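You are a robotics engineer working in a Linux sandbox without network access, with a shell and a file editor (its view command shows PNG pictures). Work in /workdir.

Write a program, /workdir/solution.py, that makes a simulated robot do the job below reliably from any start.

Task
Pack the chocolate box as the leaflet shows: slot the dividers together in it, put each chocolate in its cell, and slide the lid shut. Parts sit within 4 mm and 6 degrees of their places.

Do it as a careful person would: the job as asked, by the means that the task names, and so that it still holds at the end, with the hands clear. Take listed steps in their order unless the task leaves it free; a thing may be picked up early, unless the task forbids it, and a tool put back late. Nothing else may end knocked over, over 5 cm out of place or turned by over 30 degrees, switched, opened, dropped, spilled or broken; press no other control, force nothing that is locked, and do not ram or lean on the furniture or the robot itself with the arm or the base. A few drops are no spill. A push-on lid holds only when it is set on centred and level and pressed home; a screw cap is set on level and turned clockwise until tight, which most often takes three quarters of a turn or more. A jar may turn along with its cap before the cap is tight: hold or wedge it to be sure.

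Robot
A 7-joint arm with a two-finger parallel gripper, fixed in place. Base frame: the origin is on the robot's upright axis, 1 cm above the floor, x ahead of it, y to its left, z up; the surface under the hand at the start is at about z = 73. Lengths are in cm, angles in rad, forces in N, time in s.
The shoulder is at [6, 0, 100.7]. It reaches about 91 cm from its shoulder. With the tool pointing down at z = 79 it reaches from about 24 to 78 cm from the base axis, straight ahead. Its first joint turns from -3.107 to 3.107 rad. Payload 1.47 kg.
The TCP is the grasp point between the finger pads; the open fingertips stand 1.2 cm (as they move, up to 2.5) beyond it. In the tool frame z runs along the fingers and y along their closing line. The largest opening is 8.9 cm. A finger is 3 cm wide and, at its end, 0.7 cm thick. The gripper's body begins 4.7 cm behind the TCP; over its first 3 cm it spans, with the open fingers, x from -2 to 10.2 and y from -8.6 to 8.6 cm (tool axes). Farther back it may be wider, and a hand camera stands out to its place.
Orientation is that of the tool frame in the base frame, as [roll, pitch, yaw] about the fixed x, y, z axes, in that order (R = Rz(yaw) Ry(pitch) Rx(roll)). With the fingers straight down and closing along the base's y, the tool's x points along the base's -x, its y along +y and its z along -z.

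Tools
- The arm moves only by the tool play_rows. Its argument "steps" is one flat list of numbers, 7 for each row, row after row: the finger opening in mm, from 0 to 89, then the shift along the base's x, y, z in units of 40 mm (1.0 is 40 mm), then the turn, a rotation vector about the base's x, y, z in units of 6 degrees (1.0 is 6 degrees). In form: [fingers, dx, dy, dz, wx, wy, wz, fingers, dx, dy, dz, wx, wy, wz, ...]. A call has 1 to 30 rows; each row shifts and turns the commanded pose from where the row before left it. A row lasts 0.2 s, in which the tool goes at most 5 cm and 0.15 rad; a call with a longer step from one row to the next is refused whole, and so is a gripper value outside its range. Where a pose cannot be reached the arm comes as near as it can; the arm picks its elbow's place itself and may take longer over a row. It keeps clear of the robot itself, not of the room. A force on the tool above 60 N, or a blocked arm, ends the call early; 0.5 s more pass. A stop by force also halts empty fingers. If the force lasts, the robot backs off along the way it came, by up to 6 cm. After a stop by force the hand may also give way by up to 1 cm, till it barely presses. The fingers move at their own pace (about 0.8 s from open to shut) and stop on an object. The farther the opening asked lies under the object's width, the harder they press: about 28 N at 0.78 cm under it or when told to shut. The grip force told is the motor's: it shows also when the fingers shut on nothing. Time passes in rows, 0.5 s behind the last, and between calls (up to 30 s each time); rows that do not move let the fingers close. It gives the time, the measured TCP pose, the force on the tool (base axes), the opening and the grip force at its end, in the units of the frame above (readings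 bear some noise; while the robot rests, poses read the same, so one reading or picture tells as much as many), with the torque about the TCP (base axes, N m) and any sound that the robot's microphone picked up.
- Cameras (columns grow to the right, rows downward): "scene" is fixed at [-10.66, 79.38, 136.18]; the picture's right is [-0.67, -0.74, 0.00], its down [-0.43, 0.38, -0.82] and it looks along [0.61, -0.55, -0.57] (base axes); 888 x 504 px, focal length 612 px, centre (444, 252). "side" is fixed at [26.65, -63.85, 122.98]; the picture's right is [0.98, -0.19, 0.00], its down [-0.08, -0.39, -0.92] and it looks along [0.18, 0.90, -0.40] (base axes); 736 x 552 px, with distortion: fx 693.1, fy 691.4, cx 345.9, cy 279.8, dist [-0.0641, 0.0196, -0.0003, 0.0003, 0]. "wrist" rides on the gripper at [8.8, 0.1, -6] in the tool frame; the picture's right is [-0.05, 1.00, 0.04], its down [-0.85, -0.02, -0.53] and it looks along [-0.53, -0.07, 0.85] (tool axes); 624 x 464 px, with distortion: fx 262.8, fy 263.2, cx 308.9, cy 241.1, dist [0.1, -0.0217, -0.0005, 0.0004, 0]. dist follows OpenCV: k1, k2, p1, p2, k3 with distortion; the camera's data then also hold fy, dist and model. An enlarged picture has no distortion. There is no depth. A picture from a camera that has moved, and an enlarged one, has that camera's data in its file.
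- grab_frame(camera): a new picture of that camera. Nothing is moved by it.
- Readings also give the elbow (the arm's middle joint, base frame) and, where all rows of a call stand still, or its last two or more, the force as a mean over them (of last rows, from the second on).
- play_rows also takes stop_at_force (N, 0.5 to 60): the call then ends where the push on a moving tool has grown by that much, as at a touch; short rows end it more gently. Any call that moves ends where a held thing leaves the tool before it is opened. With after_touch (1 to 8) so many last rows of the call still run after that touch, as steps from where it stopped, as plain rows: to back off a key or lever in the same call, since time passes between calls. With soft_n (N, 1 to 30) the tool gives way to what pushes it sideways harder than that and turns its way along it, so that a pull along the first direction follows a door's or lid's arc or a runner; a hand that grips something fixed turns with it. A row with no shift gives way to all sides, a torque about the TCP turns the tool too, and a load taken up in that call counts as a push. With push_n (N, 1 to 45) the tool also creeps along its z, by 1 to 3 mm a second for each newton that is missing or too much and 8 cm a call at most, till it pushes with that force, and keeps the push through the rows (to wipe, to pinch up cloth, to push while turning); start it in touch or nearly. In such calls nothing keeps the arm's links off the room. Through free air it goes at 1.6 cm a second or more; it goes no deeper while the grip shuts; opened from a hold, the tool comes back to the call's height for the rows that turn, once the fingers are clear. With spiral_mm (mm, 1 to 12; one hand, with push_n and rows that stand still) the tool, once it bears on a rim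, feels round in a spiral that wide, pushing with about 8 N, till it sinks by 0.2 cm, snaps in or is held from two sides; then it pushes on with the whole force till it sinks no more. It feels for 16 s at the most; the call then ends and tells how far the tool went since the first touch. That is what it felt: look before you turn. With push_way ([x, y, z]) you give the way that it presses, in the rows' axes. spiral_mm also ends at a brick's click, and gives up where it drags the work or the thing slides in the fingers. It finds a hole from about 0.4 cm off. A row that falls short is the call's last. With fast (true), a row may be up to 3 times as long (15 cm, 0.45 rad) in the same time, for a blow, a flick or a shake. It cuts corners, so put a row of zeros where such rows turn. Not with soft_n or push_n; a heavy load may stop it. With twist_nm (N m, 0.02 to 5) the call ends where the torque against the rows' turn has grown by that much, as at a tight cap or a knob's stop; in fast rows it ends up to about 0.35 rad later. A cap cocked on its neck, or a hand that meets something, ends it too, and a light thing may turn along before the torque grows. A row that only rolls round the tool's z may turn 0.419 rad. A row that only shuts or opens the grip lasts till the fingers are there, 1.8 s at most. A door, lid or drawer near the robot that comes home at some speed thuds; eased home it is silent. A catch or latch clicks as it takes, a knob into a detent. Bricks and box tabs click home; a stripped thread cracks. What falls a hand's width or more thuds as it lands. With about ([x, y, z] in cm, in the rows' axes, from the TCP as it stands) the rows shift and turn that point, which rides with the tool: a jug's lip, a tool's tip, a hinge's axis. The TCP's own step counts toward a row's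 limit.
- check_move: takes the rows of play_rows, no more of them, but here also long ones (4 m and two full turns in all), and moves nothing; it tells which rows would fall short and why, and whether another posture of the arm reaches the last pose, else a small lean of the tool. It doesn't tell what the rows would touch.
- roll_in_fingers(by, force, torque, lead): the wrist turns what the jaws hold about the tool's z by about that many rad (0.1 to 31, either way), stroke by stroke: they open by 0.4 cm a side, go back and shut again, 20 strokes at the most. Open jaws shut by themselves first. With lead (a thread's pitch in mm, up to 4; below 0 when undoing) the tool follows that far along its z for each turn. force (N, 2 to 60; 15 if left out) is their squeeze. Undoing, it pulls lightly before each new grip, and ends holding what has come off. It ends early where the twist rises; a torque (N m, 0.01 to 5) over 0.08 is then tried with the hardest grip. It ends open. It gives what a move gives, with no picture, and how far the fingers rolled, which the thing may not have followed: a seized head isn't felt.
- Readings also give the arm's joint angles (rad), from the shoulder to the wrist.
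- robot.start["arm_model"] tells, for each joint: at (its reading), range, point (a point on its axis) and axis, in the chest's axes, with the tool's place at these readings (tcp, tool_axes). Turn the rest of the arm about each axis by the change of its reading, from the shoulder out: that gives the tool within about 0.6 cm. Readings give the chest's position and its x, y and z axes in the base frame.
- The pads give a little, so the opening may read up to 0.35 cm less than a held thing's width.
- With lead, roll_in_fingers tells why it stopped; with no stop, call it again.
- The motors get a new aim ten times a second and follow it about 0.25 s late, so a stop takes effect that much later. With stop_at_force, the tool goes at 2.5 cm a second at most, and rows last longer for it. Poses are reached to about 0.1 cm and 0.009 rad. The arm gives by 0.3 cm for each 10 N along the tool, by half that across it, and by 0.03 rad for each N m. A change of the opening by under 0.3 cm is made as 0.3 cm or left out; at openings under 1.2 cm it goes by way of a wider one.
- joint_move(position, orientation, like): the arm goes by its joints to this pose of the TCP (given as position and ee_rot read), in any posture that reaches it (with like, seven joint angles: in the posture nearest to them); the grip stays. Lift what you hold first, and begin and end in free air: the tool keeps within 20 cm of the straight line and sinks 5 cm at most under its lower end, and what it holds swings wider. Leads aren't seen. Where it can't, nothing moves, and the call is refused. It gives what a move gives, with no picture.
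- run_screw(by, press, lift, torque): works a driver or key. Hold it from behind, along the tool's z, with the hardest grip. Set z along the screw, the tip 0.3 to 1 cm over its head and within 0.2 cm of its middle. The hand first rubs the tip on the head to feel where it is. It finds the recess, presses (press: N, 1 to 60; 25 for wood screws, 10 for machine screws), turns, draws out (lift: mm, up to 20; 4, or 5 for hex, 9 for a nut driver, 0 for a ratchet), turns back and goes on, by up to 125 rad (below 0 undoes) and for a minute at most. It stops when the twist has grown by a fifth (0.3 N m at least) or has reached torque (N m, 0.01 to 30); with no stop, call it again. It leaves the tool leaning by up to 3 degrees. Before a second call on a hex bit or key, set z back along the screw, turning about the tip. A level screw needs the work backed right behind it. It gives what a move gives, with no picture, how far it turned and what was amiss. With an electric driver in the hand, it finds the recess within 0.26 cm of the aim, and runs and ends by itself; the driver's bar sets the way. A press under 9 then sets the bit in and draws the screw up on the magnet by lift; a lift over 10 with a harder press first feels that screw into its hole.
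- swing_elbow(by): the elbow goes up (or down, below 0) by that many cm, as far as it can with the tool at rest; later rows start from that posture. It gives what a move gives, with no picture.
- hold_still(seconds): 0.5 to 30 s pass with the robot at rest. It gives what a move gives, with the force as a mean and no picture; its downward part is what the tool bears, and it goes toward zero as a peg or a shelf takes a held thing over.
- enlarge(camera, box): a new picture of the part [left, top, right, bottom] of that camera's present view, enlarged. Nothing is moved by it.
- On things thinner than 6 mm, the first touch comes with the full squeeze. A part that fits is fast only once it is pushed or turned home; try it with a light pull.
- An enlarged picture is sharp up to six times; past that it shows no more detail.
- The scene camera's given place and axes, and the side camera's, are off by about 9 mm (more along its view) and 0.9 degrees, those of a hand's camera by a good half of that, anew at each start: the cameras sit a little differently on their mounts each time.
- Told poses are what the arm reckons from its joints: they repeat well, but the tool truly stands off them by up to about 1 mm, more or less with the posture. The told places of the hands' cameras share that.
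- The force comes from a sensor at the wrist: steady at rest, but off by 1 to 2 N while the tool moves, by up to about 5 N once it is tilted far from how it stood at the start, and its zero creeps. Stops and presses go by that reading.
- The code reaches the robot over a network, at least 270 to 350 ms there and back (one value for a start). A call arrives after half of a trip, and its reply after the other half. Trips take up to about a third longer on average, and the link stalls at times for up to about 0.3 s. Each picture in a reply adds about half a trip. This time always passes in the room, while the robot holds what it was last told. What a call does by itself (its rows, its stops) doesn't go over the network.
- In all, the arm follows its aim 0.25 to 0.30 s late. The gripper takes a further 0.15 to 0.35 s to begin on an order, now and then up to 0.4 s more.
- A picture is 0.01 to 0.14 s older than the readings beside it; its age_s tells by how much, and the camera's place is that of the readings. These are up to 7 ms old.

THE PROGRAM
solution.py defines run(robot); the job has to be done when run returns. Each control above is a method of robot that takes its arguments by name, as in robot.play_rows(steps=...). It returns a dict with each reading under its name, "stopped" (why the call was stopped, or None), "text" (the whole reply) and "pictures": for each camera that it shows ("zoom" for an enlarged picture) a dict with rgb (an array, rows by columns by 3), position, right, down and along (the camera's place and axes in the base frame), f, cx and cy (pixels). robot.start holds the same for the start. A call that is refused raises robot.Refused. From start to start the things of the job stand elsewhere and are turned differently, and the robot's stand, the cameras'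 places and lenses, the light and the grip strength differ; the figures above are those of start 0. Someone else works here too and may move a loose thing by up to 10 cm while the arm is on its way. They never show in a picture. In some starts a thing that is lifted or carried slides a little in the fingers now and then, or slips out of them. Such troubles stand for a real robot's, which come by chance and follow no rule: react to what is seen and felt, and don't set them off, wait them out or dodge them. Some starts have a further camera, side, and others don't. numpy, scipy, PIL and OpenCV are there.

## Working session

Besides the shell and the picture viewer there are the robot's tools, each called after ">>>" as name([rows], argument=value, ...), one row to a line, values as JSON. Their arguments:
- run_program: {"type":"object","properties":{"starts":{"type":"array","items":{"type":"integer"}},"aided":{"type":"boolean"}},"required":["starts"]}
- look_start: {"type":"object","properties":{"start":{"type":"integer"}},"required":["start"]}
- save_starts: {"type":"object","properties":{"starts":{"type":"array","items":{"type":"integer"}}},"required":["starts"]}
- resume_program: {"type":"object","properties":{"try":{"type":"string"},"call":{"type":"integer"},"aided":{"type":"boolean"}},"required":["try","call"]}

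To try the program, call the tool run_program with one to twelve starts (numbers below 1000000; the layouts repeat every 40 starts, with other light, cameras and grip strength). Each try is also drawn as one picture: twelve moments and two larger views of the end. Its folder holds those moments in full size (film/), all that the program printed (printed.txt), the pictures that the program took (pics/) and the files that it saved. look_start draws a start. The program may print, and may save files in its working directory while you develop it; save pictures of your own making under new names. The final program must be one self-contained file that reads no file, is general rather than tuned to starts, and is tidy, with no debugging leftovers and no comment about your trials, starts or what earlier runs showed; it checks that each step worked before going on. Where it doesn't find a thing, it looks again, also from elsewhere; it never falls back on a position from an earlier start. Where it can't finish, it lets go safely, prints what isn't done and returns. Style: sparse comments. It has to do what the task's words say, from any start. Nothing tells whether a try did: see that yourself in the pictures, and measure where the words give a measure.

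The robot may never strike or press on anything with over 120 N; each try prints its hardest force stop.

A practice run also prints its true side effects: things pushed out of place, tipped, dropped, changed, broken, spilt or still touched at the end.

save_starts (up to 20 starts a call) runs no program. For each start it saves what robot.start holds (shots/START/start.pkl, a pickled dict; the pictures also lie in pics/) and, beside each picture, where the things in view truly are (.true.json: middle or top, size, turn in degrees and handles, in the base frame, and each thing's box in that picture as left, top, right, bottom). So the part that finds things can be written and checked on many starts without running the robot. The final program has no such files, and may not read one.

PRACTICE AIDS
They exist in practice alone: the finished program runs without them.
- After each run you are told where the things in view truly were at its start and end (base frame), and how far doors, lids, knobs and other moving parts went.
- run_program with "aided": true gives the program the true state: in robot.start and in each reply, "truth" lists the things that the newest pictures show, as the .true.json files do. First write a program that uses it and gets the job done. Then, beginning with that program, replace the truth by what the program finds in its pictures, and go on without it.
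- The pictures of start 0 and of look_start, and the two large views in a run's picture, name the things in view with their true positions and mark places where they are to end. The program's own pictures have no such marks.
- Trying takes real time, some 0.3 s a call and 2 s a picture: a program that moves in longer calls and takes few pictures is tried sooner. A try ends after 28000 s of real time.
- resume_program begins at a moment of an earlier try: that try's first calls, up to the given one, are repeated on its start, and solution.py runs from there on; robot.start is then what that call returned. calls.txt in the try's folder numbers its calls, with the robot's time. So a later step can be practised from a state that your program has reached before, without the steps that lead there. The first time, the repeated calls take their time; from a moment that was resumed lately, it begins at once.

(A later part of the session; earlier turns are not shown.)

```bash
cd /workdir && sed -n 330,760p src/k_steps.py
```

```text
                 lattice(np.add.outer(SLOTS, (-0.15, 0.15)).ravel(), along, (3.3,)), lattice(along[::4], along[::4], (2.9,))]
        walls = self.scale * np.vstack(walls) - self.cell
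        self.walls = walls[np.linalg.norm(flat(walls), axis=1) < 3.8]

    def done(self):
        view = self.bench.look_at_box(flat(self.cell) / 20)
        cell = self.bench.box(self.cell)
        pose, score = fit_chocolate([view], self.kind, self.scale, Pose(cell))
        there = score > 0.6 and kind_at([view], pose, self.scale) == self.kind
        note(self.name, score, there, (pose.p - cell) @ self.bench.box.R, level=2 if there and norm(pose.p - cell) < 0.25 else 1)
        return there

    def act(self):
        self.insert(self.fetch())

    def drops(self, grip):
        """Tool poses that hold the chocolate as low in its cell as the fingers can go, with their costs."""
        falls, options = np.arange(0.4, 4.6, 0.04), []
        for yaw in np.arange(8) * 45 * DEG:
            turned = level(0 * Z, yaw - heading(grip.y)) @ grip
            room = finger_room(turned, self.loose, self.walls - falls[:, None, None] * Z)
            fall = falls[room < 0.07].max() + 0.04
            pose = self.bench.box @ turned.moved(self.cell + fall * Z)
            options.append((4 * fall + self.arm.effort(pose, self.bench.above(pose, CARRY)), pose))
        return options

    def choose(self, sweets):
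        """The chocolate and the grip; one near the fingers' edge lets them go down beside the box's walls."""
        holds, options = [], []
        upright = grips(GRIP_HEIGHTS[self.kind] * self.scale * Z, self.width, [0])
        for (lean, grip), offset in itertools.product(upright, (0, 1, -1)):
            grip = grip.moved(1.05 * offset * grip.x)
            holds.append((1.5 * lean + 0.5 * abs(offset) + min(cost for cost, _ in self.drops(grip)), grip))
        for kind, part in sweets:
            if kind != self.kind:
                continue
            others = [ring(pose(self.scale * height * Z), self.scale * radius) for sort, pose in sweets
                      if pose is not part for radius, height in CUP + PROFILES[sort]]
            obstacles = np.vstack(others + [self.bench.box_points(), ring(part.p, 3.2, 40)])
            for (cost, grip), yaw in itertools.product(holds, np.arange(24) * 15 * DEG):
                pose = part @ level(0 * Z, yaw) @ grip
                room = finger_room(pose, self.width + 0.8, obstacles)
                if room > 0.05:
                    cost += self.arm.effort(pose, self.bench.above(pose, HOVER)) + 4 * max(0, 0.7 - room)
                    options.append((cost + 0.1 * abs(self.arm.posture(pose)[2]), (part, part.inv() @ pose)))
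        return cheapest(options, "no such chocolate can be gripped")

    def fetch(self):
        bench = self.bench
        part, grip = self.choose(self.platter.find(self.kind))
        bench.hover(part @ grip, self.width + 0.8)
        view = self.eyes.look(ring(part(Z), 4))
        seen, score = fit_chocolate([view], self.kind, self.scale, part)
        note('hover', score, seen.p - part.p, grip.tilt / DEG, level=2)
        if score < 0.65:
            raise Trouble("the chocolate is no longer where it was")
        bench.take(seen @ grip, self.width, self.width - 0.4)
        grip = seen.inv() @ self.arm.pose
        self.arm.rise(CARRY, 1.0)
        return grip.moved(-grip.y * (grip.p @ grip.y))

    def insert(self, grip):
        bench, arm = self.bench, self.arm
        for _ in range(3):
            arm.travel(bench.above(cheapest(self.drops(grip), "the cell is out of reach"), CARRY), 3.0)
            view = self.eyes.look()
            if bench.track_box(view):
                goal = min((pose for _, pose in self.drops(grip)), key=lambda pose: pose.gap(arm.pose)[1])
                for ready in (bench.above(goal, BOX_TOP + 3.4), goal.moved(0.4 * Z)):
                    if ready.p[2] > goal.p[2] and not arm.feel(ready, 4.5):
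                        arm.settle(ready, 0.06, 3)
                arm.feel(goal, 4.5, 0.3)
                note('drop', arm.pose.p - goal.p, arm.reply['stopped'], arm.reply['finger_force'], arm.reply['force'][2], (goal @ grip.inv()).p[2] - bench.box(self.cell)[2], (grip.inv().p)[0])
                return bench.let_go(self.loose)
            bench.look_at_box()
        raise Trouble("the box does not stay in view")


class Lid(Step):
    """Takes the lid by its handle, feeds it into the grooves and pushes it shut."""

    name, tries = "The lid", 8

    def __init__(self, bench):
        super().__init__(bench)
        self.shut = Pose(self.scale * vec(BOX_WALL - BOX_HALF[0] + LID_HALF[0], 0, GROOVE + LID_THICK))
        self.mouth = (2 * BOX_HALF[0] - BOX_WALL) * self.scale
        self.tips = lattice((-9,), (-4.5, 4.5))
        self.spot, self.in_grooves = None, None

    def in_box(self, out, lift=0.0):
        """The lid's pose when it lacks this much of being shut."""
        return self.bench.box @ self.shut.moved(out * X + lift * Z)

    def done(self):
        view = self.bench.look_at_box(distance=30, beyond=12)
        ends, sides = LID_FRAME.part(LID_FRAME.inward[:, 0] != 0), LID_FRAME.part(LID_FRAME.inward[:, 1] * LID_FRAME.points[:, 1] > 0)
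        fits = [fit_lid([view], self.scale, self.in_box(out), (0.4, 0.1, 0.05, 0, 0, 0.01), ends) for out in np.arange(0, 14, 0.5)]
        lid, score = strongest((lid, score * support([(view, sides.at(lid, self.scale))], 0.3, 0.4)) for lid, score in fits)
        out = self.in_box(0).inv()(lid.p)[0]
        self.in_grooves = out if score > 0.45 else None
        note('lid at', score, out)
        return score > 0.45 and out < 0.2

    def act(self):
        if self.in_grooves is not None:
            return self.push()
        PlaceBox(self.bench).run()
        lid = self.find()
        options = self.options(lid)
        if any(math.isfinite(cost) for cost, _ in options):
            self.feed(self.fetch(lid, *cheapest(options, "")))
        else:
            self.drag(lid)

    def find(self):
        bench = self.bench
        self.arm.asked = WIDE
        for spot in itertools.chain([self.spot], (lid_spot(bench, views) for views in bench.surveys())):
            if spot is not None:
                views = self.eyes.look_twice(spot, 13)
                lid, score = lid_in(views, flat(spot) + (self.arm.table + 1.2) * Z, 12, self.scale)
                note('lid', score, level=2)
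                if score > 0.65:
                    self.spot = lid.p
                    return lid
        raise Trouble("the lid is not to be seen")

    def width(self, grip):
        return 2 * self.scale * HANDLE_HALF[abs(grip.y).argmax()]

    def grips(self):
        """Grips across the handle and, at a price, on its ends."""
        tip = self.scale * flat(HANDLE) + 0.3 * Z
        for price, half, yaw in zip((0, 1.5), HANDLE_HALF, (math.pi / 2, 0)):
            for lean, grip in grips(tip, 2 * half * self.scale, (yaw, yaw + math.pi)):
                yield price + lean, grip.moved(1.15 * math.sin(grip.tilt) * Z)

    def options(self, lid):
        """Grips with their skews; only in the narrow grip does the lid turn to follow the pads."""
        options = []
        for (cost, grip), skew in itertools.product(self.grips(), range(-15, 16, 3)):
            cost += abs(skew) / 3.5 * self.width(grip)
            grip = grip.moved((self.width(grip) / 2 + 0.7) * abs(skew) * DEG * Z)
            if abs(grip.y[1]) > 0.5:
                grip, skew = skewed(grip, skew), 0
            pose = skewed(lid @ grip, skew)
            cost += self.arm.effort(pose, self.bench.above(pose, HOVER),
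                                    self.in_box(self.mouth - 8) @ grip, self.in_box(self.mouth + 2.5) @ grip)
            options.append((cost if cost < 20 else math.inf, (grip, skew)))
        return options

    def drag(self, lid):
        """Draws the lid nearer under the shut fingertips."""
        bench, arm = self.bench, self.arm
        bearing = arm.bearing(lid.p)
        pose = cheapest([(lean + arm.effort(pose, bench.above(pose, HOVER)) + 0.2 * norm(spot - lid.p), pose)
                         for spot in lid(lattice((-6, -4, -2, 0), (-2, 0, 2)))
                         for lean, pose in grips(spot, 0, [bearing])], "the lid is out of reach")
        bench.hover(pose, 0)
        arm.feel(pose.moved(-1.5 * Z), 3)
        arm.play(arm.steps(arm.pose, arm.pose.moved(-12 * toward(bearing)), 0.5), push_n=4, push_way=[0, 0, -1])
        note('dragged', arm.reply['force'], arm.reply['stopped'])
        self.spot = lid.p - 12 * toward(bearing)

    def fetch(self, lid, grip, skew):
        bench, arm = self.bench, self.arm
        note('lid grip', self.width(grip), grip.tilt / DEG, skew, lid.tilt / DEG)
        bench.hover(skewed(lid @ grip, skew), self.width(grip) + 1.3)
        lid, score = fit(LID_FRAME, self.scale, lid, [self.eyes.look()], (0.5, 0.5, 0.05, 0, 0, 0.04))
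        note('hover', score, level=2)
        if score < 0.55:
            raise Trouble("the lid is no longer where it was")
        bench.take(skewed(lid @ grip, skew), self.width(grip), slack=0.45 + abs(skew) / 40)
        grip = lid.inv() @ skewed(arm.pose, -skew)
        arm.load = grip.inv()(around(Pose(), LID_HALF, 0))
        arm.rise(CARRY + 2, 1.0)
        return grip

    def locate(self, views, lid, slack, wide):
        """The lid's pose in the views; a wide search tries it drooping and rolled, the mildest first."""
        pivot, fits = Pose(self.scale * flat(HANDLE)), [(lid, 0)]
        turns = lattice((0, -2, 2, -4, 4), np.arange(-9, 7.1, 0.75)) if wide else [0 * Z]
        for angles in sorted(turns, key=norm):
            if views and strongest(fits)[1] < 0.8:
                guess = lid @ pivot.nudged(np.r_[0 * Z, angles * DEG]) @ pivot.inv()
                pose, score = fit_lid(views, self.scale, guess, slack)
                fits.append((pose, score - 0.03 * (wrap(pose.yaw - guess.yaw) / slack[5]) ** 2))
        seen, score = strongest(fits)
        if views: note('lid in hand', len(views), len(fits), score, lid.inv()(seen(-9 * X)) + 9 * X, turn_of(lid.R.T @ seen.R), level=2)
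        return (seen, True) if score > 0.6 else (lid, False)

    def in_hand(self, grip):
        """The grip as it is now: the wrist camera shows how the lid sits, the others where its tip hangs."""
        close = [self.eyes.look()] if grip.x[0] < 0.5 else []
        lid, known = self.locate(close, self.arm.pose @ grip.inv(), (0.1, 0.5, 0.3, 0.08, 0.03, 0.03), True)
        afar = self.bench.from_afar(beyond=10)
        lid, seen = self.locate(afar, lid, (0.1, 0.1, 0.1, 0.008, 0.01 if known else 0.03, 0.007), not known)
        if (close or afar) and not (known or seen):
            raise Trouble("the lid does not sit right in the fingers")
        return lid.inv() @ self.arm.pose

    def feed(self, grip):
        bench, arm = self.bench, self.arm
        arm.travel(bench.above(self.in_box(self.mouth + 2.5) @ grip, CARRY + 2), 2.5)
        arm.line(self.in_box(self.mouth + 2.5, 0.5) @ grip, 1.0)
        for lift in (0.16, 0.3, 0.02, 0.45):
            ready = self.in_box(self.mouth + 0.5, lift)
            for _ in range(4):
                grip = self.in_hand(grip)
                if abs((arm.pose @ grip.inv())(self.tips) - ready(self.tips)).max() < 0.11:
                    break
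                arm.settle(ready @ grip, 0.05, 18)
            depth = -0.5
            for stroke, sink in ((2, 0), (3.3, 0.08), (3.3, 0)):
                stopped = arm.feel(arm.pose.moved(-stroke * bench.box.x - sink * Z), 6, stroke / 7)
                gained = 0 if stopped else stroke - self.shoved()
                depth += gained
                if gained < 0.6 * stroke:
                    break
            if depth > 4:
                self.spot = (arm.pose @ grip.inv()).p
                return bench.let_go(self.width(grip) + 1.3)
            note('!! lid blocked', lift, depth)
            arm.line(self.in_box(self.mouth + 2.5, lift) @ grip, 0.6)
            self.shoved()
        raise Trouble("the lid does not enter the grooves")

    def shoved(self):
        """How far the box has given way, as it does when the lid misses the grooves."""
        bench, views, before = self.bench, self.bench.from_afar(False, 10), self.bench.box
        if views:
            box, score = strongest(fit(BOX_RIM, self.scale, before.moved(-back * before.x), views, (0.5, 0.5, 0, 0, 0, 0.05))
                                   for back in np.arange(-3, 3.6, 0.35))
            note('shoved', score, before.inv()(box.p))
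            bench.box = box if score > 0.6 else before
        return (before.p - bench.box.p) @ before.x

    def push(self):
        """Straddles the handle and eases the lid home with the rear finger."""
        bench, arm, out = self.bench, self.arm, self.in_grooves
        grip = cheapest([(3 * cost + arm.effort(self.in_box(0) @ grip, self.in_box(out) @ grip), grip.moved(0.3 * Z))
                         for cost, grip in self.grips() if abs(grip.y[0]) > 0.5], "the lid's handle is out of reach")
        arm.asked = self.width(grip) + 1.6
        arm.travel(bench.above(self.in_box(out) @ grip, CARRY))
        if arm.feel(self.in_box(out) @ grip):
            raise Trouble("the fingers met something on the way down")
        arm.feel(self.in_box(-1.3) @ grip, 15, 0.35)
        note('pushed', arm.reply['force'], arm.reply['stopped'])
        arm.line(arm.pose.moved(0.6 * bench.box.x))


def run(robot):
    bench = Bench(robot)
    doing = "Looking over the table"
    try:
        bench.survey()
        bench.read_leaflet()
        bench.measure_box()
        stock, platter = DividerStock(bench), Platter(bench)
        steps = [PlaceBox(bench), Divider(bench, stock, LONG, 0.0)]
        steps += [Divider(bench, stock, SHORT, x) for x in SLOTS]
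        steps += [Chocolate(bench, platter, index) for index in range(len(CELLS))]
        steps += [Lid(bench)]
        for step in steps:
            doing = step.name
            step.run()
        print("The box is packed and its lid is shut.")
    except (Trouble, robot.Refused) as trouble:
        print(f"Not done from this step on. {doing}: {trouble}.")
    bench.put_back()
```

```bash
cd /workdir && cat src/c_view.py src/c_w.py src/d_kit.py
```

```text
# ---------------------------------------------------------------- pictures

class View:
    """A picture together with the place of the camera that took it."""

    def __init__(self, picture, correction=Pose()):
        self.rgb = picture["rgb"]
        u, _, vt = np.linalg.svd(np.c_[picture["right"], picture["down"], picture["along"]])
        self.pose = Pose(picture["position"], u @ vt) @ correction
        self.focal = vec(picture["f"], picture.get("fy", picture["f"]))
        self.centre = vec(picture["cx"], picture["cy"])
        self.dist = np.array(picture.get("dist", np.zeros(5)), float)
        self.size = vec(*self.rgb.shape[1::-1])
        self.colour = cv2.GaussianBlur(self.rgb.astype(np.float32), (0, 0), 0.7)
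        self.wood = self.colour @ np.float32([2, -1, -0.4])
        self.tone = 20 * np.sqrt(self.colour + 4)
        self.ink = -self.colour.min(2)
        self.hidden = np.zeros(self.rgb.shape[:2], np.uint8)

    def hide(self, corners):
        """Leaves out what lies behind the convex body with these corners."""
        pixels = np.clip(self.project(corners), -9999, 9999).astype(np.int32)
        cv2.fillConvexPoly(self.hidden, cv2.convexHull(pixels), 1)

    def placed(self, pose):
        other = copy.copy(self)
        other.pose = pose
        return other

    def project(self, points):
        q = (points - self.pose.p) @ self.pose.R
        x, y = np.moveaxis(q[..., :2] / np.maximum(q[..., 2:], 0.1), -1, 0)
        k1, k2, p1, p2, k3 = self.dist
        r = np.minimum(x * x + y * y, 2.5)
        gain = 1 + r * (k1 + r * (k2 + r * k3)) + 2 * np.clip(p1 * y + p2 * x, -0.1, 0.1)
        return np.stack([x * gain + p2 * r, y * gain + p1 * r], -1) * self.focal + self.centre

    def rays(self, pixels):
        shown = ((np.asarray(pixels, float) - self.centre) / self.focal).reshape(-1, 1, 2)
        true = cv2.undistortPoints(shown, np.eye(3), self.dist).reshape(-1, 2)
        return np.c_[true, np.ones(len(true))] @ self.pose.R.T

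    def on_level(self, pixels, height):
        rays = self.rays(pixels)
        return self.pose.p + rays * (height - self.pose.p[2]) / np.minimum(rays[:, 2:], -1e-3)

    def density(self, points):
        """Pixels to the centimetre at these points."""
        return self.focal[0] / np.maximum((points - self.pose.p) @ self.pose.z, 1)

    def shows(self, points):
        pixels = self.project(points)
        return ((pixels > 1) & (pixels < self.size - 2)).all(-1)

    def read(self, layer, pixels):
        """The layer's values at these pixels; NaN where they are not in view."""
        grid = np.clip(pixels, -9, 9999).astype(np.float32).reshape(len(pixels), -1, 2)
        values = cv2.remap(layer, grid, None, cv2.INTER_LINEAR, borderValue=(np.nan,) * 4)
        values[cv2.remap(self.hidden, grid, None, cv2.INTER_NEAREST) > 0] = np.nan
        return values.reshape(pixels.shape[:-1] + layer.shape[2:])

    def sample(self, layer, points):
        return self.read(layer, self.project(points))


class Marks:
    """The picture's edges that lie within `reach` cm of an outline's points."""

    def __init__(self, view, outline, reach):
        pixels = view.project(outline.points)
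        along = (view.project(outline.points + 0.1 * outline.along) - pixels) * 10
        inward = view.project(outline.points + 0.01 * outline.inward) - pixels
        normal = unit(along[:, ::-1] * (-1, 1))
        self.normal = normal * np.where((inward * normal).sum(1) < 0, -1, 1)[:, None]
        self.density = view.density(outline.points)
        step = np.maximum(reach * self.density, 1.5) / 12
        across = np.arange(-12, 13) * step[:, None]
        half = np.clip(step, 0.8, None)[:, None]

        def profile(offsets):
            spots = (pixels[:, None, None] + offsets[..., None, None] * self.normal[:, None, None]
                     + np.linspace(-0.4, 0.4, 5)[:, None] * along[:, None, None])
            return view.read(getattr(view, outline.layer), spots).mean(2)

        rise = profile(across + half) - profile(across - half)
        if rise.ndim == 3:
            rise = np.linalg.norm(rise, axis=2)
        self.seen = np.isfinite(rise).all(1)
        rise = np.nan_to_num(rise)
        before, here, after = rise[:, :-2], rise[:, 1:-1], rise[:, 2:]
        peaks = np.where((here >= before) & (here >= after), here, 0)
        best = np.arange(len(rise)), (peaks * (1 - 0.5 * np.linspace(-1, 1, 23) ** 2)).argmax(1)
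        fine = 0.5 * (before - after)[best] / np.minimum((before + after - 2 * here)[best], -1e-6)
        self.pixels = pixels + ((best[1] - 11 + fine) * step)[:, None] * self.normal
        self.found = self.seen & (peaks[best] > 5)

    def errors(self, view, outline):
        return ((view.project(outline.points) - self.pixels) * self.normal).sum(1) / self.density


def adjust(scene, slack, reaches):
    """The numbers, each within about its slack, for which scene(numbers) best fits the edges.

    scene(numbers) lists pairs of a view and an outline."""
    slack = np.array(slack, float)
    x = np.zeros(len(slack))
    for reach in reaches:
        marks = [Marks(view, outline, reach) for view, outline in scene(x * slack)]
        found = np.concatenate([m.found for m in marks])
        noise = np.hypot(reach / 6, 0.25 / np.concatenate([m.density for m in marks]))

        def errors(at):
            pairs = zip(marks, scene(at * slack))
            return np.concatenate([m.errors(*pair) for m, pair in pairs]) * found / noise

        start, base = x, errors(x)
        slopes = np.array([(errors(x + 1e-3 * e) - base) * 1e3 if free else 0 * base
                           for e, free in zip(np.eye(len(x)), slack)])
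        for _ in range(8):
            left = base + (x - start) @ slopes
            weighted = slopes / (1 + left ** 2) / 4
            x = x - np.linalg.solve(weighted @ slopes.T + np.eye(len(x)), weighted @ left + x)
    return x * slack


def support(pairs, tolerance=0.085, reach=0.25):
    """The share of the outlines' points in view that lie on an edge."""
    hits = seen = total = 0
    for view, outline in pairs:
        marks = Marks(view, outline, reach)
        near = abs(marks.errors(view, outline)) < np.maximum(tolerance, 0.6 / marks.density)
        hits, seen = hits + (marks.found & near).sum(), seen + marks.seen.sum()
        total += len(near)
    return hits / max(seen, 0.3 * total)


def fit(outline, scale, pose, views, slack, reaches=(0.6, 0.4, 0.25, 0.15, 0.1)):
    """The pose near the given one at which the outline fits the views, and its support."""
    def scene(x):
        placed = outline.at(pose.nudged(x), scale)
        return [(view, placed) for view in views]

    best = adjust(scene, slack, reaches)
    return pose.nudged(best), support(scene(best))


def edge_strength(view, outline, shifts):
    """For each shift of the outline, how much more the colour changes across it than along it."""
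    step = max(0.06, 1 / view.density(outline.points[0]))
    points = outline.points + shifts[:, None]

    def change(way):
        return ((view.sample(view.tone, points + step * way) - view.sample(view.tone, points - step * way)) ** 2).sum(2)

    across, along = change(outline.inward), change(unit(outline.along))
    share = (across - along) / (across + along + 40)
    return np.nansum(share, 1) / np.maximum(np.isfinite(share).sum(1), len(outline.points) / 2)


def strongest(fits):
    return max(fits, key=lambda found: found[-1])


class Plan:
    """A level square grid, for looking at pictures as if from straight above."""

    def __init__(self, centre, radius, cell):
        self.cell, self.corner = cell, flat(centre) - (radius, radius, 0)
        steps = np.arange(int(2 * radius / cell) + 1) * cell
        self.ground = self.corner + steps[None, :, None] * X + steps[:, None, None] * Y

    def picture(self, view, layer, height):
        return view.sample(layer, self.ground + height * Z)

    def index(self, points):
        """Rows and columns of these points, kept inside the grid."""
        at = np.rint((points - self.corner)[..., 1::-1] / self.cell).astype(int)
        return tuple(np.moveaxis(np.clip(at, 0, len(self.ground) - 1), -1, 0))

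    def slopes(self, views, height, soft):
        """The mean direction in which the views turn more wood-coloured."""
        total = count = 0
        for view in views:
            wood = cv2.GaussianBlur(self.picture(view, view.wood, height), (0, 0), 0.7)
            slope = np.dstack(np.gradient(wood)[::-1])
            size = np.linalg.norm(slope, axis=2, keepdims=True)
            total, count = total + np.nan_to_num(slope / (size + soft)), count + np.isfinite(size)
        return np.float32(total / np.maximum(count, 1))

    def match(self, slopes, outline):
        half = int(abs(outline.points[:, :2]).max() / self.cell) + 3
        stencil = np.zeros((2 * half + 1, 2 * half + 1, 2), np.float32)
        at = outline.points[:, :2] / self.cell + half
        for corner in itertools.product((0, 1), (0, 1)):
            cell = np.floor(at).astype(int) + corner
            share = (1 - abs(at - cell)).prod(1, keepdims=True) / len(at)
            np.add.at(stencil, (cell[:, 1], cell[:, 0]), share * outline.inward[:, :2])
        return sum(cv2.filter2D(slopes[..., i], -1, stencil[..., i], borderType=cv2.BORDER_CONSTANT)
                   for i in (0, 1))

    def peaks(self, score, count, apart):
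        top = score == ndimage.maximum_filter(score, int(2 * apart / self.cell) + 1)
        return sorted(zip(*np.nonzero(top & (score > 0))), key=lambda at: -score[at])[:count]

    def search(self, views, outline, scale, heights, yaws, count, apart=2.0, soft=8):
        """The likeliest level poses of an outline whose origin lies at one of these heights."""
        score = np.zeros(self.ground.shape[:2], np.float32)
        choice = np.zeros(score.shape + (2,))
        for height in heights:
            slopes = self.slopes(views, height + scale * np.median(outline.points[:, 2]), soft)
            for yaw in yaws:
                match = self.match(slopes, outline.at(level((0, 0, 0), yaw), scale))
                choice[match > score] = height, yaw
                score = np.maximum(score, match)
        return [level(self.ground[at] + choice[at][0] * Z, choice[at][1])
                for at in self.peaks(score, count, apart)]


class Eyes:
    """The cameras, with the corrections to their told places."""

    def __init__(self, arm):
        self.arm, self.robot = arm, arm.robot
        self.first = dict(self.robot.start["pictures"])
        self.correction = {name: Pose() for name in self.first}
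        self.fixed = [name for name in self.first if name != "wrist"]
        self.mount = arm.pose.inv() @ View(self.first["wrist"]).pose

    def camera(self, name):
        view = View(self.first[name], self.correction[name])
        return view.placed(self.arm.pose @ self.mount @ self.correction[name]) if name == "wrist" else view

    def picture(self, points, name):
        if points is not None:
            camera = self.camera(name)
            pixels = np.clip(camera.project(np.array(points)), 0, camera.size)
            share = max((np.ptp(pixels, axis=0) / camera.size).max(), 1 / 6)
            if share < 0.85:
                span = share * camera.size
                corner = np.clip((pixels.min(0) + pixels.max(0) - span) / 2, 0, camera.size - span)
                box = [int(v) for v in (*corner, *corner + span)]
                return self.robot.enlarge(camera=name, box=box)["pictures"]["zoom"]
        return self.robot.grab_frame(camera=name)["pictures"][name]

    def look(self, points=None, name="wrist"):
        """A new view, enlarged on the points where that gains detail."""
        view = View(self.picture(points, name), self.correction[name])
        half, tip = self.arm.opening / 2, fingertip(self.arm.opening)
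        finger = np.vstack([lattice((-1.6, 1.6), (half - 0.12, half + thick), (tip - back,))
                            for thick, back in ((0.9, -0.1), (1.5, 0.7), (4.0, 6.0))])
        for side in (1, -1):
            view.hide(self.arm.pose(finger * (1, side, 1)))
        return view

    def stance(self, target, distance, slant=0 * Z, yaw=None, off=18 * DEG):
        """A tool pose from which the wrist camera sees the target along about -(Z + slant)."""
        arm = self.arm
        outward = toward(arm.bearing(target))
        yaw = heading(outward) if yaw is None else yaw
        options = []
        for back, twist in itertools.product((0, 0.15, 0.3, 0.5, 0.8, 1.2, -0.3), range(-8, 9)):
            way = unit(Z + slant - back * outward)
            R = turn(turn_between(Z, way)) @ pointing_down(yaw + 0.35 * twist) @ turn(Y * off)
            pose = Pose(target + distance * way - R @ self.mount.p, R)
            pose = pose.moved(way * max(0.0, arm.table + 11 - pose.p[2]) / way[2])
            options.append((arm.effort(pose) + 4 * abs(back) + 0.3 * abs(twist), pose))
        return cheapest(options, "no place to look from")

    def look_from(self, points, distance, slant=0 * Z, yaw=None, off=18 * DEG):
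        self.arm.rise(CARRY)
        self.arm.travel(self.stance(np.mean(points, 0), distance, slant, yaw, off))
        return self.look(points)

    def look_twice(self, spot, radius, distance=27, across=None):
        """Two views of a spot from either side, which together show heights."""
        across = toward(self.arm.bearing(spot) + math.pi / 2) if across is None else across
        nearer = math.copysign(0.3, across @ (self.arm.pose.p - spot))
        return [self.look_from(ring(spot, radius), distance, slant * across) for slant in (nearer, -nearer)]


def cheapest(options, complaint):
    cost, choice = min(options, key=lambda option: option[0], default=(math.inf, None))
    if math.isinf(cost):
        raise Trouble(complaint)
    return choice


# ---------------------------------------------------------------- the kit
# Sizes are those of a kit at scale 1. The box's x points to its open end, the lid's to its handle.

BOX_HALF, BOX_WALL, BOX_FLOOR, BOX_TOP, GROOVE = vec(9.8, 5.35, 0), 0.75, 0.5, 4.7, 3.7
CELLS = [vec(x, y, BOX_FLOOR) for y in (2.375, -2.375) for x in (6.9, 2.3, -2.3, -6.9)]
SLOTS = 4.6, 0.0, -4.6
LONG, SHORT, DIVIDER_THICK, DIVIDER_HIGH = 17.85, 8.9, 0.3, 2.8
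LID_HALF, LID_THICK = vec(9.375, 4.89, 0), 0.4
HANDLE, HANDLE_HALF = vec(8.68, 0, 1.6), vec(0.6, 2.5, 0)

BOX_RIM = Outline.of(mirrored([
    (vec(-9.8, 5.35, 4.7), vec(9.8, 5.35, 4.7), -Y), (vec(-9.05, 4.6, 4.7), vec(8.8, 4.6, 4.7), Y),
    (vec(-9.8, 0, 4.7), vec(-9.8, 5.35, 4.7), X), (vec(-9.05, 0, 4.7), vec(-9.05, 4.6, 4.7), -X),
    (vec(9.8, 0, 3.7), vec(9.8, 3.9, 3.7), -X), (vec(9.05, 0.6, 3.7), vec(9.05, 3.9, 3.7), X),
    (vec(9.8, 4.7, 4.7), vec(9.8, 5.25, 4.7), -X)], Y))
BOX_SIDES = Outline.of(mirrored([(vec(-9.8, 5.35, 4.7), vec(9.8, 5.35, 4.7), -Y)]
                                + 6 * mirrored([(vec(9.8, 4.9, 4.7), vec(9.8, 5.25, 4.7), -X)], X), Y))
LID_FRAME = Outline.of(mirrored([
    (vec(-8.7, 4.89, 0), vec(9.3, 4.89, 0), -Y), (vec(-8.5, 3.99, 0), vec(7.8, 3.99, 0), Y),
    (vec(9.375, 3.3, 0), vec(9.375, 4.89, 0), -X), (vec(7.975, 3.2, 0), vec(7.975, 3.9, 0), X),
    (vec(-9.375, 0, -0.08), vec(-9.375, 4.5, -0.08), X), (vec(-8.625, 0, 0), vec(-8.625, 3.9, 0), -X)], Y))
```

```bash
cd /workdir && cat src/e_leaflet.py src/f_box.py src/g_dividers.py src/h_sweets.py; cat exp/spy.py; cat build.sh
```

```text
# ---------------------------------------------------------------- the leaflet
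# Its frame lies in the middle of the chart, the picture of the packed box from above.

SHEET = Pose((0, 0, 0), turn(X * 60 * DEG))
SHEET_SPAN = np.array([(-37.8, -6.6, -8), (6.2, 25.4, 0)])
CHART_HEIGHT, CHART_SCALE = 5.7, 0.49
CHART = Outline.of(mirrored([(vec(-4.8, 2.62, 0), vec(4.8, 2.62, 0), -Y)], Y)
                   + mirrored([(vec(4.8, -2.62, 0), vec(4.8, 2.62, 0), -X)], X), 0.5, "ink")


def chart_guesses(view, table, shoulder):
    """Poses and sizes at which the view shows a dark oblong on white paper, the likeliest first."""
    dark = np.vstack([lattice((-4.3, -2.2, 0, 2.2, 4.3), (-2.1, 0, 2.1)), lattice((-12, -9), (-0.8,))])
    paper = np.vstack([lattice((-4, -2, 0, 2, 4), (-3.4, 3.4)), lattice((5.6,), (-2, 0, 2)),
                       lattice((-13, -10, -7), (-4, 6.5))])
    spots = Plan(shoulder, 115, 0.6).ground.reshape(-1, 3) + (table + CHART_HEIGHT) * Z
    spots = spots[view.shows(spots)]
    column, row = view.project(spots).astype(int).T
    light = -cv2.blur(view.ink, (5, 5))
    contrast = light - ndimage.grey_closing(light, int(view.size[0] / 14))
    spots = spots[np.argsort(contrast[row, column])[:12000]]
    facing = heading(view.on_level([view.centre], table)[0] - shoulder) - math.pi / 2
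    guesses = []
    for yaw, size in itertools.product(facing + np.arange(-70, 71, 10) * DEG, (0.78, 0.9, 1.02)):
        sheet = level((0, 0, 0), yaw) @ SHEET
        inside, outside = (-view.sample(view.ink, spots[:, None] + sheet(size * p)) for p in (dark, paper))
        score = np.nan_to_num((outside.mean(1) - outside.std(1) - inside.mean(1) - inside.std(1))
                              / (outside.mean(1) + 40))
        guesses += [(score[i], sheet.moved(spots[i]), size) for i in np.argsort(-score)[:20]]
    chosen = []
    for score, pose, size in sorted(guesses, key=lambda guess: -guess[0]):
        if score > 0.15 and all(norm(pose.p - other.p) > 6 for other, _ in chosen):
            chosen.append((pose, size))
    return chosen[:3]


def read_chart(view, guess, size):
    """The chart's pose, its size and the kind that it shows in each cell, or None."""
    def placed(x):
        return Pose(guess.p + (x[0], x[1], 0), turn(Z * x[2]) @ guess.R @ turn(X * x[3])), size + x[4]

    def scene(x):
        return [(view, CHART.at(*placed(x)))]

    best = adjust(scene, (2, 2, 0.2, 0.02, 0.1), (1, 0.8, 0.6, 0.4, 0.2, 0.1))
    pose, size = placed(best)
    paper = np.median(view.sample(view.colour, pose(size * lattice(range(-4, 5), (-3.5, 3.5)))), 0)
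    discs = np.array([ring(CHART_SCALE * flat(cell), 0.38) for cell in CELLS])
    colours = view.sample(view.colour, pose(size * discs)) / (paper + 1)
    if support([(view, CHART.at(pose, size))], 0.1) < 0.65 or not np.isfinite(colours).all():
        return None
    r, g, b = np.median(colours, 1).T
    traits = {"dark": b - 2 * r, "gold": g - b, "white": b, "red": r - g}
    kinds = [None] * len(CELLS)
    for kind, trait in traits.items():
        first, second, third = np.argsort(-trait)[:3]
        if trait[second] - trait[third] > 0.06:
            kinds[first] = kinds[second] = kind
    return (pose, size, kinds) if all(kinds) else None


# ---------------------------------------------------------------- finding the box and the lid

def box_in(views, table, centre, radius, scale, heave=0.0):
    """The best fit of the box within the radius, and its support."""
    plan, fits = Plan(centre, radius + 12, 0.3), [(Pose(centre), 0)]
    for guess in plan.search(views, BOX_RIM, scale, [table], np.arange(0, 180, 3) * DEG, 4):
        fits += [fit(BOX_RIM, scale, pose, views, (1, 1, heave, 0, 0, 0.1)) for pose in (guess, guess.reversed())]
    return strongest(fits)


def calibrate(views, box, scale):
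    """The correction to the wrist camera's place under which all views agree on the box."""
    def state(x):
        return Pose().nudged(x[:6]), box.nudged(x[6:12]), scale + x[12]

    def scene(x):
        correction, pose, size = state(x)
        rim = BOX_RIM.at(pose, size)
        return [(view.placed(view.pose @ correction), rim) for view in views]

    best = adjust(scene, (0.5, 0.5, 0.5, 0.01, 0.01, 0.01, 1, 1, 1.5, 0.002, 0.002, 0.05, 0.04),
                  (1.2, 1, 0.8, 0.6, 0.4, 0.3, 0.2, 0.15, 0.1))
    return *state(best), support(scene(best))


def aligned(view, box, scale):
    """The camera's pose under which the view agrees with the box's pose, and its support."""
    rim, fits = BOX_RIM.at(box, scale), [(view.pose, 0)]
    guesses = Plan(box.p, 17, 0.2).search([view], BOX_RIM, scale, [box.p[2]], box.yaw + vec(-1, 0, 1) * DEG, 6, 0.4)
    for guess in [box] + guesses:
        start = view.pose.moved(box.p - guess.p)
        best = adjust(lambda x: [(view.placed(start.nudged(x)), rim)], (1, 1, 1.5, 0.016, 0.016, 0.016),
                      (0.4, 0.3, 0.2, 0.15, 0.1))
        fits.append((start.nudged(best), support([(view.placed(start.nudged(best)), rim)])))
    return strongest(fits)


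def fit_lid(views, scale, lid, slack, edges=LID_FRAME):
    """Fits the lid about its handle, by the edges whose side faces the cameras do not see."""
    pivot = Pose(scale * flat(HANDLE))
    sights = [unit(lid.inv()(view.pose.p) - edges.points) for view in views]
    sharp = [edges.part((edges.inward * sight).sum(1) > -0.25 * sight[:, 2]) for sight in sights]

    def placed(x):
        return (lid @ pivot).nudged(x) @ pivot.inv()

    def scene(x):
        return [(view, outline.at(placed(x), scale)) for view, outline in zip(views, sharp)]

    best = adjust(scene, slack, (0.5, 0.35, 0.25, 0.15, 0.1))
    return placed(best), support(scene(best))


def lid_in(views, centre, radius, scale):
    """The best fit of a lid that lies round the centre, at about its height, and its support."""
    plan, fits = Plan(centre, radius + 12, 0.3), [(Pose(centre), 0)]
    for view in views:
        for guess in plan.search([view], LID_FRAME, scale, [centre[2]], np.arange(0, 180, 3) * DEG, 4):
            for pose in (guess, guess.reversed()):
                pose, score = fit(LID_FRAME, scale, pose, views, (1, 1, 1, 0.15, 0.1, 0.1),
                                  (1.2, 1, 0.8, 0.6, 0.4, 0.25, 0.15, 0.1))
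                fits.append((pose, score * has_handle(views, pose, scale)))
    return strongest(fits)


def has_handle(views, lid, scale):
    """Near 1 where the dark handle shows on the lighter frame at the expected end."""
    def red(points):
        values = np.concatenate([view.sample(view.colour, lid(scale * points))[:, 0] for view in views])
        return np.median(values[np.isfinite(values)]) if np.isfinite(values).any() else math.nan

    contrast = 1 - red(HANDLE + lattice((-0.3, 0.3), range(-2, 3))) / (red(lattice(range(3, 9), (-4.45, 4.45))) + 1)
    return float(np.clip(np.nan_to_num(contrast) / 0.12, 0, 1))


# ---------------------------------------------------------------- finding dividers
# A divider's frame lies in the middle of its top edge, with x along it and z up.

def divider_top(length, sides=True, ends=True):
    if length == LONG:
        stops = sorted([-LONG / 2, LONG / 2] + [x + side for x in SLOTS for side in (-0.28, 0.28)])
    else:
        stops = [0.08 - SHORT / 2, SHORT / 2 - 0.08]
    edges, half = [], DIVIDER_THICK / 2
    for start, end in zip(stops[::2], stops[1::2]):
        if sides:
            edges += [(vec(start + 0.1, half, 0), vec(end - 0.1, half, 0), -Y)]
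        if ends:
            edges += [(vec(x, 0, 0), vec(x, 0.1, 0), way) for x, way in ((start, X), (end, -X))]
    return Outline.of(mirrored(edges, Y), 0.4)


def divider_silhouette(length, scale, pose, view):
    half, axes = scale * vec(length, DIVIDER_THICK, DIVIDER_HIGH) / 2, np.eye(3)
    middle = pose.moved(-half[2] * pose.z)
    eye, edges = middle.inv()(view.pose.p), []
    for front, back in itertools.product([*axes, *-axes], repeat=2):
        if front @ back == 0 and front @ eye > abs(front) @ half and back @ eye <= abs(back) @ half:
            spot, along = (front + back) * half, np.cross(front, back)
            inward, reach = unit(np.cross(along, spot - eye)), along * np.maximum(half - 0.25, 0.1)
            edges.append((spot - reach, spot + reach, inward))
    return Outline.of(edges, 0.35, "tone").at(middle)


def fit_divider(views, length, scale, pose):
    """A standing divider's pose and support."""
    slack = 0.2, 0.2, 0.3, 0, 0.05, 0.03
    pose, _ = fit(divider_top(length, ends=False), scale, pose, views, slack, (0.25, 0.2, 0.15))
    pose, ends = fit(divider_top(length, sides=False), scale, pose, views, (1, 0, 0, 0, 0, 0), (0.8, 0.5, 0.3))
    pose, whole = fit(divider_top(length), scale, pose, views, slack, (0.2, 0.15, 0.1))
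    seen = np.any([view.shows(divider_top(length).at(pose, scale).points) for view in views], 0).mean()
    return pose, seen ** 3 * whole * (0.5 + 0.5 * ends) * min(1.0, 1.5 * shine(views, pose, length * scale))


def held_divider(close, afar, length, scale, part, pivot):
    """The pose of a divider that may have slid in its own plane or turned about the pivot."""
    def turned(degrees):
        pose = part @ Pose(pivot, turn(Y * degrees * DEG)) @ Pose(-pivot)
        shifts = lattice(np.arange(-8, 9) / 10, (0,), np.arange(-8, 5) / 10) @ pose.R.T
        strength = np.mean([edge_strength(view, divider_silhouette(length, scale, pose, view), shifts)
                            for view in afar], 0) - 0.05 * np.linalg.norm(shifts, axis=1) - abs(degrees) / 200
        return pose.moved(shifts[strength.argmax()]), strength.max()

    def scene(x):
        pose = guess.nudged(x)
        return ([(close, divider_top(length).at(pose, scale))]
                + [(view, outline.at(pose @ guess.inv())) for view, outline in zip(afar, outlines)])

    guess = strongest([(part, 0.3)] + [turned(degrees) for degrees in np.arange(-15, 16) if afar])[0]
    outlines = [divider_silhouette(length, scale, guess, view) for view in afar]
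    best = adjust(scene, (0.3, 0.1, 0.15, 0, 0.02, 0.01), (0.3, 0.2, 0.15, 0.1))
    return guess.nudged(best), support(scene(best)[:1])


def shine(views, pose, length):
    """How bright a divider's top edge is, against the brightest wood close by."""
    along = np.linspace(-0.47, 0.47, 24) * length
    shares = []
    for view in views:
        wood = view.sample(view.wood, pose(lattice(along, np.linspace(-1.5, 1.5, 21)))).reshape(24, 21)
        wood = wood[np.isfinite(wood[:, 10])]
        if len(wood) > 5:
            low, high = np.nanpercentile(wood, (10, 96))
            shares.append((np.percentile(wood[:, 10], 25) - low) / (high - low + 20))
    return min(shares, default=0.0)


def dividers_in(views, centre, radius, table, scale, lengths):
    """Pairs of length and pose of the dividers that stand within the radius."""
    plan, found = Plan(centre, radius, 0.12), []
    heights = table + scale * (DIVIDER_HIGH + vec(0, 0.6, 1.5))

    def taken(pose):
        return any((abs(other.inv()(pose.p)) < (size * scale / 2 + 2, 0.3, 9)).all() for size, other in found)

    for length in sorted(set(lengths), reverse=True):
        yaws = np.arange(0, 180, 27 / length) * DEG
        fits = []
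        for guess in plan.search(views, divider_top(length), scale, heights, yaws, 60, 0.3):
            if not taken(guess) and len(fits) < 6 * lengths.count(length) + 4:
                fits.append(fit_divider(views, length, scale, guess))
        for pose, score in sorted(fits, key=lambda pair: -pair[1]):
            wanted = sum(size == length for size, _ in found) < lengths.count(length)
            if DEBUG and not taken(pose): print('%.2f'%score,end='* ' if wanted and score>.5 else ' ')
            if wanted and score > 0.45 and not taken(pose):
                found.append((length, pose))
    return found


def clutter(views, centre, table, known):
    """Places with many wooden edges, apart from the known ones, the busiest first."""
    plan, busy = Plan(centre, 65, 0.25), 0
    for view in views:
        r, g, _ = np.moveaxis(view.colour, 2, 0)
        warmth = (r - g) / (r + g + 20)
        edges = np.hypot(*np.gradient(view.wood))
        layer = np.float32((warmth > np.median(warmth) + 0.05) * edges / (edges + 10))
        busy = np.maximum(busy, cv2.GaussianBlur(np.nan_to_num(plan.picture(view, layer, table + 2)), (0, 0), 12))
    for point, radius in known:
        busy[np.linalg.norm(plan.ground - flat(point), axis=2) < radius] = 0
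    return [plan.ground[at] + (table + 3) * Z for at in plan.peaks(busy, 4, 12)]


# ---------------------------------------------------------------- finding chocolates
# A chocolate's frame lies in the middle of its foot. Profiles list radius and height.

PLATTER = 0.6
CUP = [(1.2, 0), (1.46, 1.1)]
PROFILES = {"dark": [(1.4, 1.55), (1.25, 2.0), (0.9, 2.35), (0.4, 2.56)],
            "gold": [(1.4, 1.75), (0.1, 2.9)],
            "white": [(1.4, 1.8), (1.25, 2.05)],
            "red": [(1.4, 1.85), (1.05, 2.3)]}
GRIP_HEIGHTS = {"dark": 1.3, "gold": 1.38, "white": 1.5, "red": 1.48}


def silhouette(kind, scale, pose, view):
    radii, heights = scale * np.array(CUP + PROFILES[kind]).T
    sight = unit(pose(1.3 * Z) - view.pose.p)
    across = unit(np.cross(sight, view.pose.y))
    outward = ring(0, 1, 28)[:, :2] @ (across, np.cross(sight, across))
    rise = outward @ pose.z
    sideways = outward - rise[:, None] * pose.z
    widest = (np.linalg.norm(sideways, axis=1)[:, None] * radii + rise[:, None] * heights).argmax(1)
    points = pose.p + radii[widest, None] * unit(sideways) + heights[widest, None] * pose.z
    return Outline(points, 0.25 * np.cross(outward, sight), -outward, "tone")


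def kind_at(views, pose, scale):
    """The kind of chocolate whose colour the views show at this place, if any."""
    spots = np.vstack([pose(scale * ring(1.85 * Z, radius)) for radius in (0.6, 0.85, 1.1, 1.2)])
    colours = np.vstack([view.sample(view.colour, spots) for view in views])
    r, g, b = colours = colours[np.isfinite(colours).all(1)].T
    if len(r) < 25:
        return None
    bright = colours.max(0)
    vivid, yellowness = 1 - (colours.min(0) + 5) / (bright + 5), (g - b) / np.maximum(r - b, 1)
    shares = {"red": np.mean((vivid > 0.55) & (yellowness < 0.32) & (r > 55)) / 0.2,
              "gold": np.mean((vivid > 0.5) & (yellowness > 0.42) & (r > 0.85 * g) & (g > 45)) / 0.35,
              "white": np.mean((vivid < 0.3) & (g > 110) & (r > 0.85 * g)) / 0.6,
              "dark": np.mean((vivid < 0.7) & (bright < 125) & (r > 0.95 * b)) / 0.7}
    if DEBUG > 1: print(vec(*shares.values()))
    kind = max(shares, key=shares.get)
    return kind if shares[kind] > 1 else None


def fit_chocolate(views, kind, scale, pose, heave=0.0, reach=0.8):
    """A chocolate's pose near the given one, and its support."""
    def scene(x):
        return [(view, silhouette(kind, scale, pose.moved(x), view)) for view in views]

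    steps = np.linspace(-reach, reach, 21)
    shifts = lattice(steps, steps, np.arange(-heave, heave + 0.01, 0.2))
    strength = np.mean([edge_strength(*pair, shifts) for pair in scene(0)], 0)
    pose = pose.moved(shifts[strength.argmax()])
    best = adjust(scene, (0.2, 0.2, heave / 2), (0.2, 0.15))
    if DEBUG: STRENGTH.append(strength.max())
    return pose.moved(best), support(scene(best), 0.1, 0.2) * min(1.0, strength.max() / 0.65)


def chocolates_in(views, centre, radius, scale, heave=0.0):
    """Pairs of kind and pose of the chocolates that stand round the centre, at about its height."""
    plan, grain = Plan(centre, radius + 2, 0.16), 0
    for view in views:
        colour = cv2.GaussianBlur(plan.picture(view, view.colour, centre[2] + 1.3 * scale), (0, 0), 1.0)
        dy, dx = np.gradient(colour, axis=(0, 1))
        xx, xy, yy = (dx * dx).sum(2), (dx * dy).sum(2), (dy * dy).sum(2)
        grain = grain + np.nan_to_num(np.dstack([xx - yy, 2 * xy]) / (xx + yy + 25)[..., None])
    angles = np.arange(60) * 6 * DEG
    circle = Outline(1.45 * scale * toward(angles), None, toward(2 * angles))
    found = []
    for at in plan.peaks(plan.match(np.float32(grain), circle), 24, 1.5):
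        pose = Pose(plan.ground[at] + centre[2] * Z)
        kind = kind_at(views, pose, scale)
        if kind and norm(pose.p - centre) < 1.5 * radius:
            pose, score = fit_chocolate(views, kind, scale, pose, heave)
            if DEBUG>1: print(kind,'%.2f'%score,end=' | ')
            whole = all(view.shows(ring(pose(Z), 1.5)).all() for view in views)
            new = all(norm(pose.p - other.p) > 2 for _, other in found)
            if score > 0.7 and whole and new and kind_at(views, pose, scale) == kind:
                found.append((kind, pose))
    return found




import pickle, traceback, sys
real_run = run
LOOKS, BENCH = [], []
class Spy:
    def __init__(s, robot): s.r = robot; s.start = robot.start; s.Refused = robot.Refused
    def __getattr__(s, name):
        def call(**k):
            r = getattr(s.r, name)(**k)
            CALLS.append(dict({a: b for a, b in r.items() if a != 'pictures'}, name=name, args=k))
            return r
        return call
def _init(self, robot, old=Bench.__init__):
    old(self, robot); BENCH.append(self)
Bench.__init__ = _init
def _look(self, points=None, name='wrist', old=Eyes.look):
    v = old(self, points, name); b = BENCH[0]; f = sys._getframe(1); tags = []; step = ''
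    while f:
        tags.append(f.f_code.co_qualname)
        if isinstance(f.f_locals.get('self'), Step): step = f.f_locals['self'].name
        f = f.f_back
    pr = lambda p: p and (p.p, p.R)
    LOOKS.append(dict(call=len(CALLS), cam=name, tags=tags[:7], step=step, pose=pr(v.pose), hidden=cv2.imencode('.png', v.hidden)[1], box=pr(b.box), scale=b.scale,
                      tool=pr(b.arm.pose), table=b.arm.table, kinds=b.kinds, fix={k: pr(p) for k, p in self.correction.items()}, leaflet=b.arm.leaflet and (pr(b.arm.leaflet[0]), b.arm.leaflet[1])))
    return v
Eyes.look = _look
import builtins
SAID = []
def print(*a, **k): SAID.append(' '.join(map(str, a))); note('!!', *a)
def run(robot):
    try: real_run(Spy(robot))
    except Exception: print(traceback.format_exc()[-900:])
    builtins.print(len(SAID) - 1, 'troubles;', SAID[-1])
    open('notes.txt', 'w').write('\n'.join(NOTES) + '\n'); pickle.dump(CALLS, open('calls.pkl', 'wb')); pickle.dump(LOOKS, open('looks.pkl', 'wb'))
cd /workdir; cat src/[a-y]_*.py "$@" > solution.py; python -m py_compile solution.py && wc -l solution.py
```

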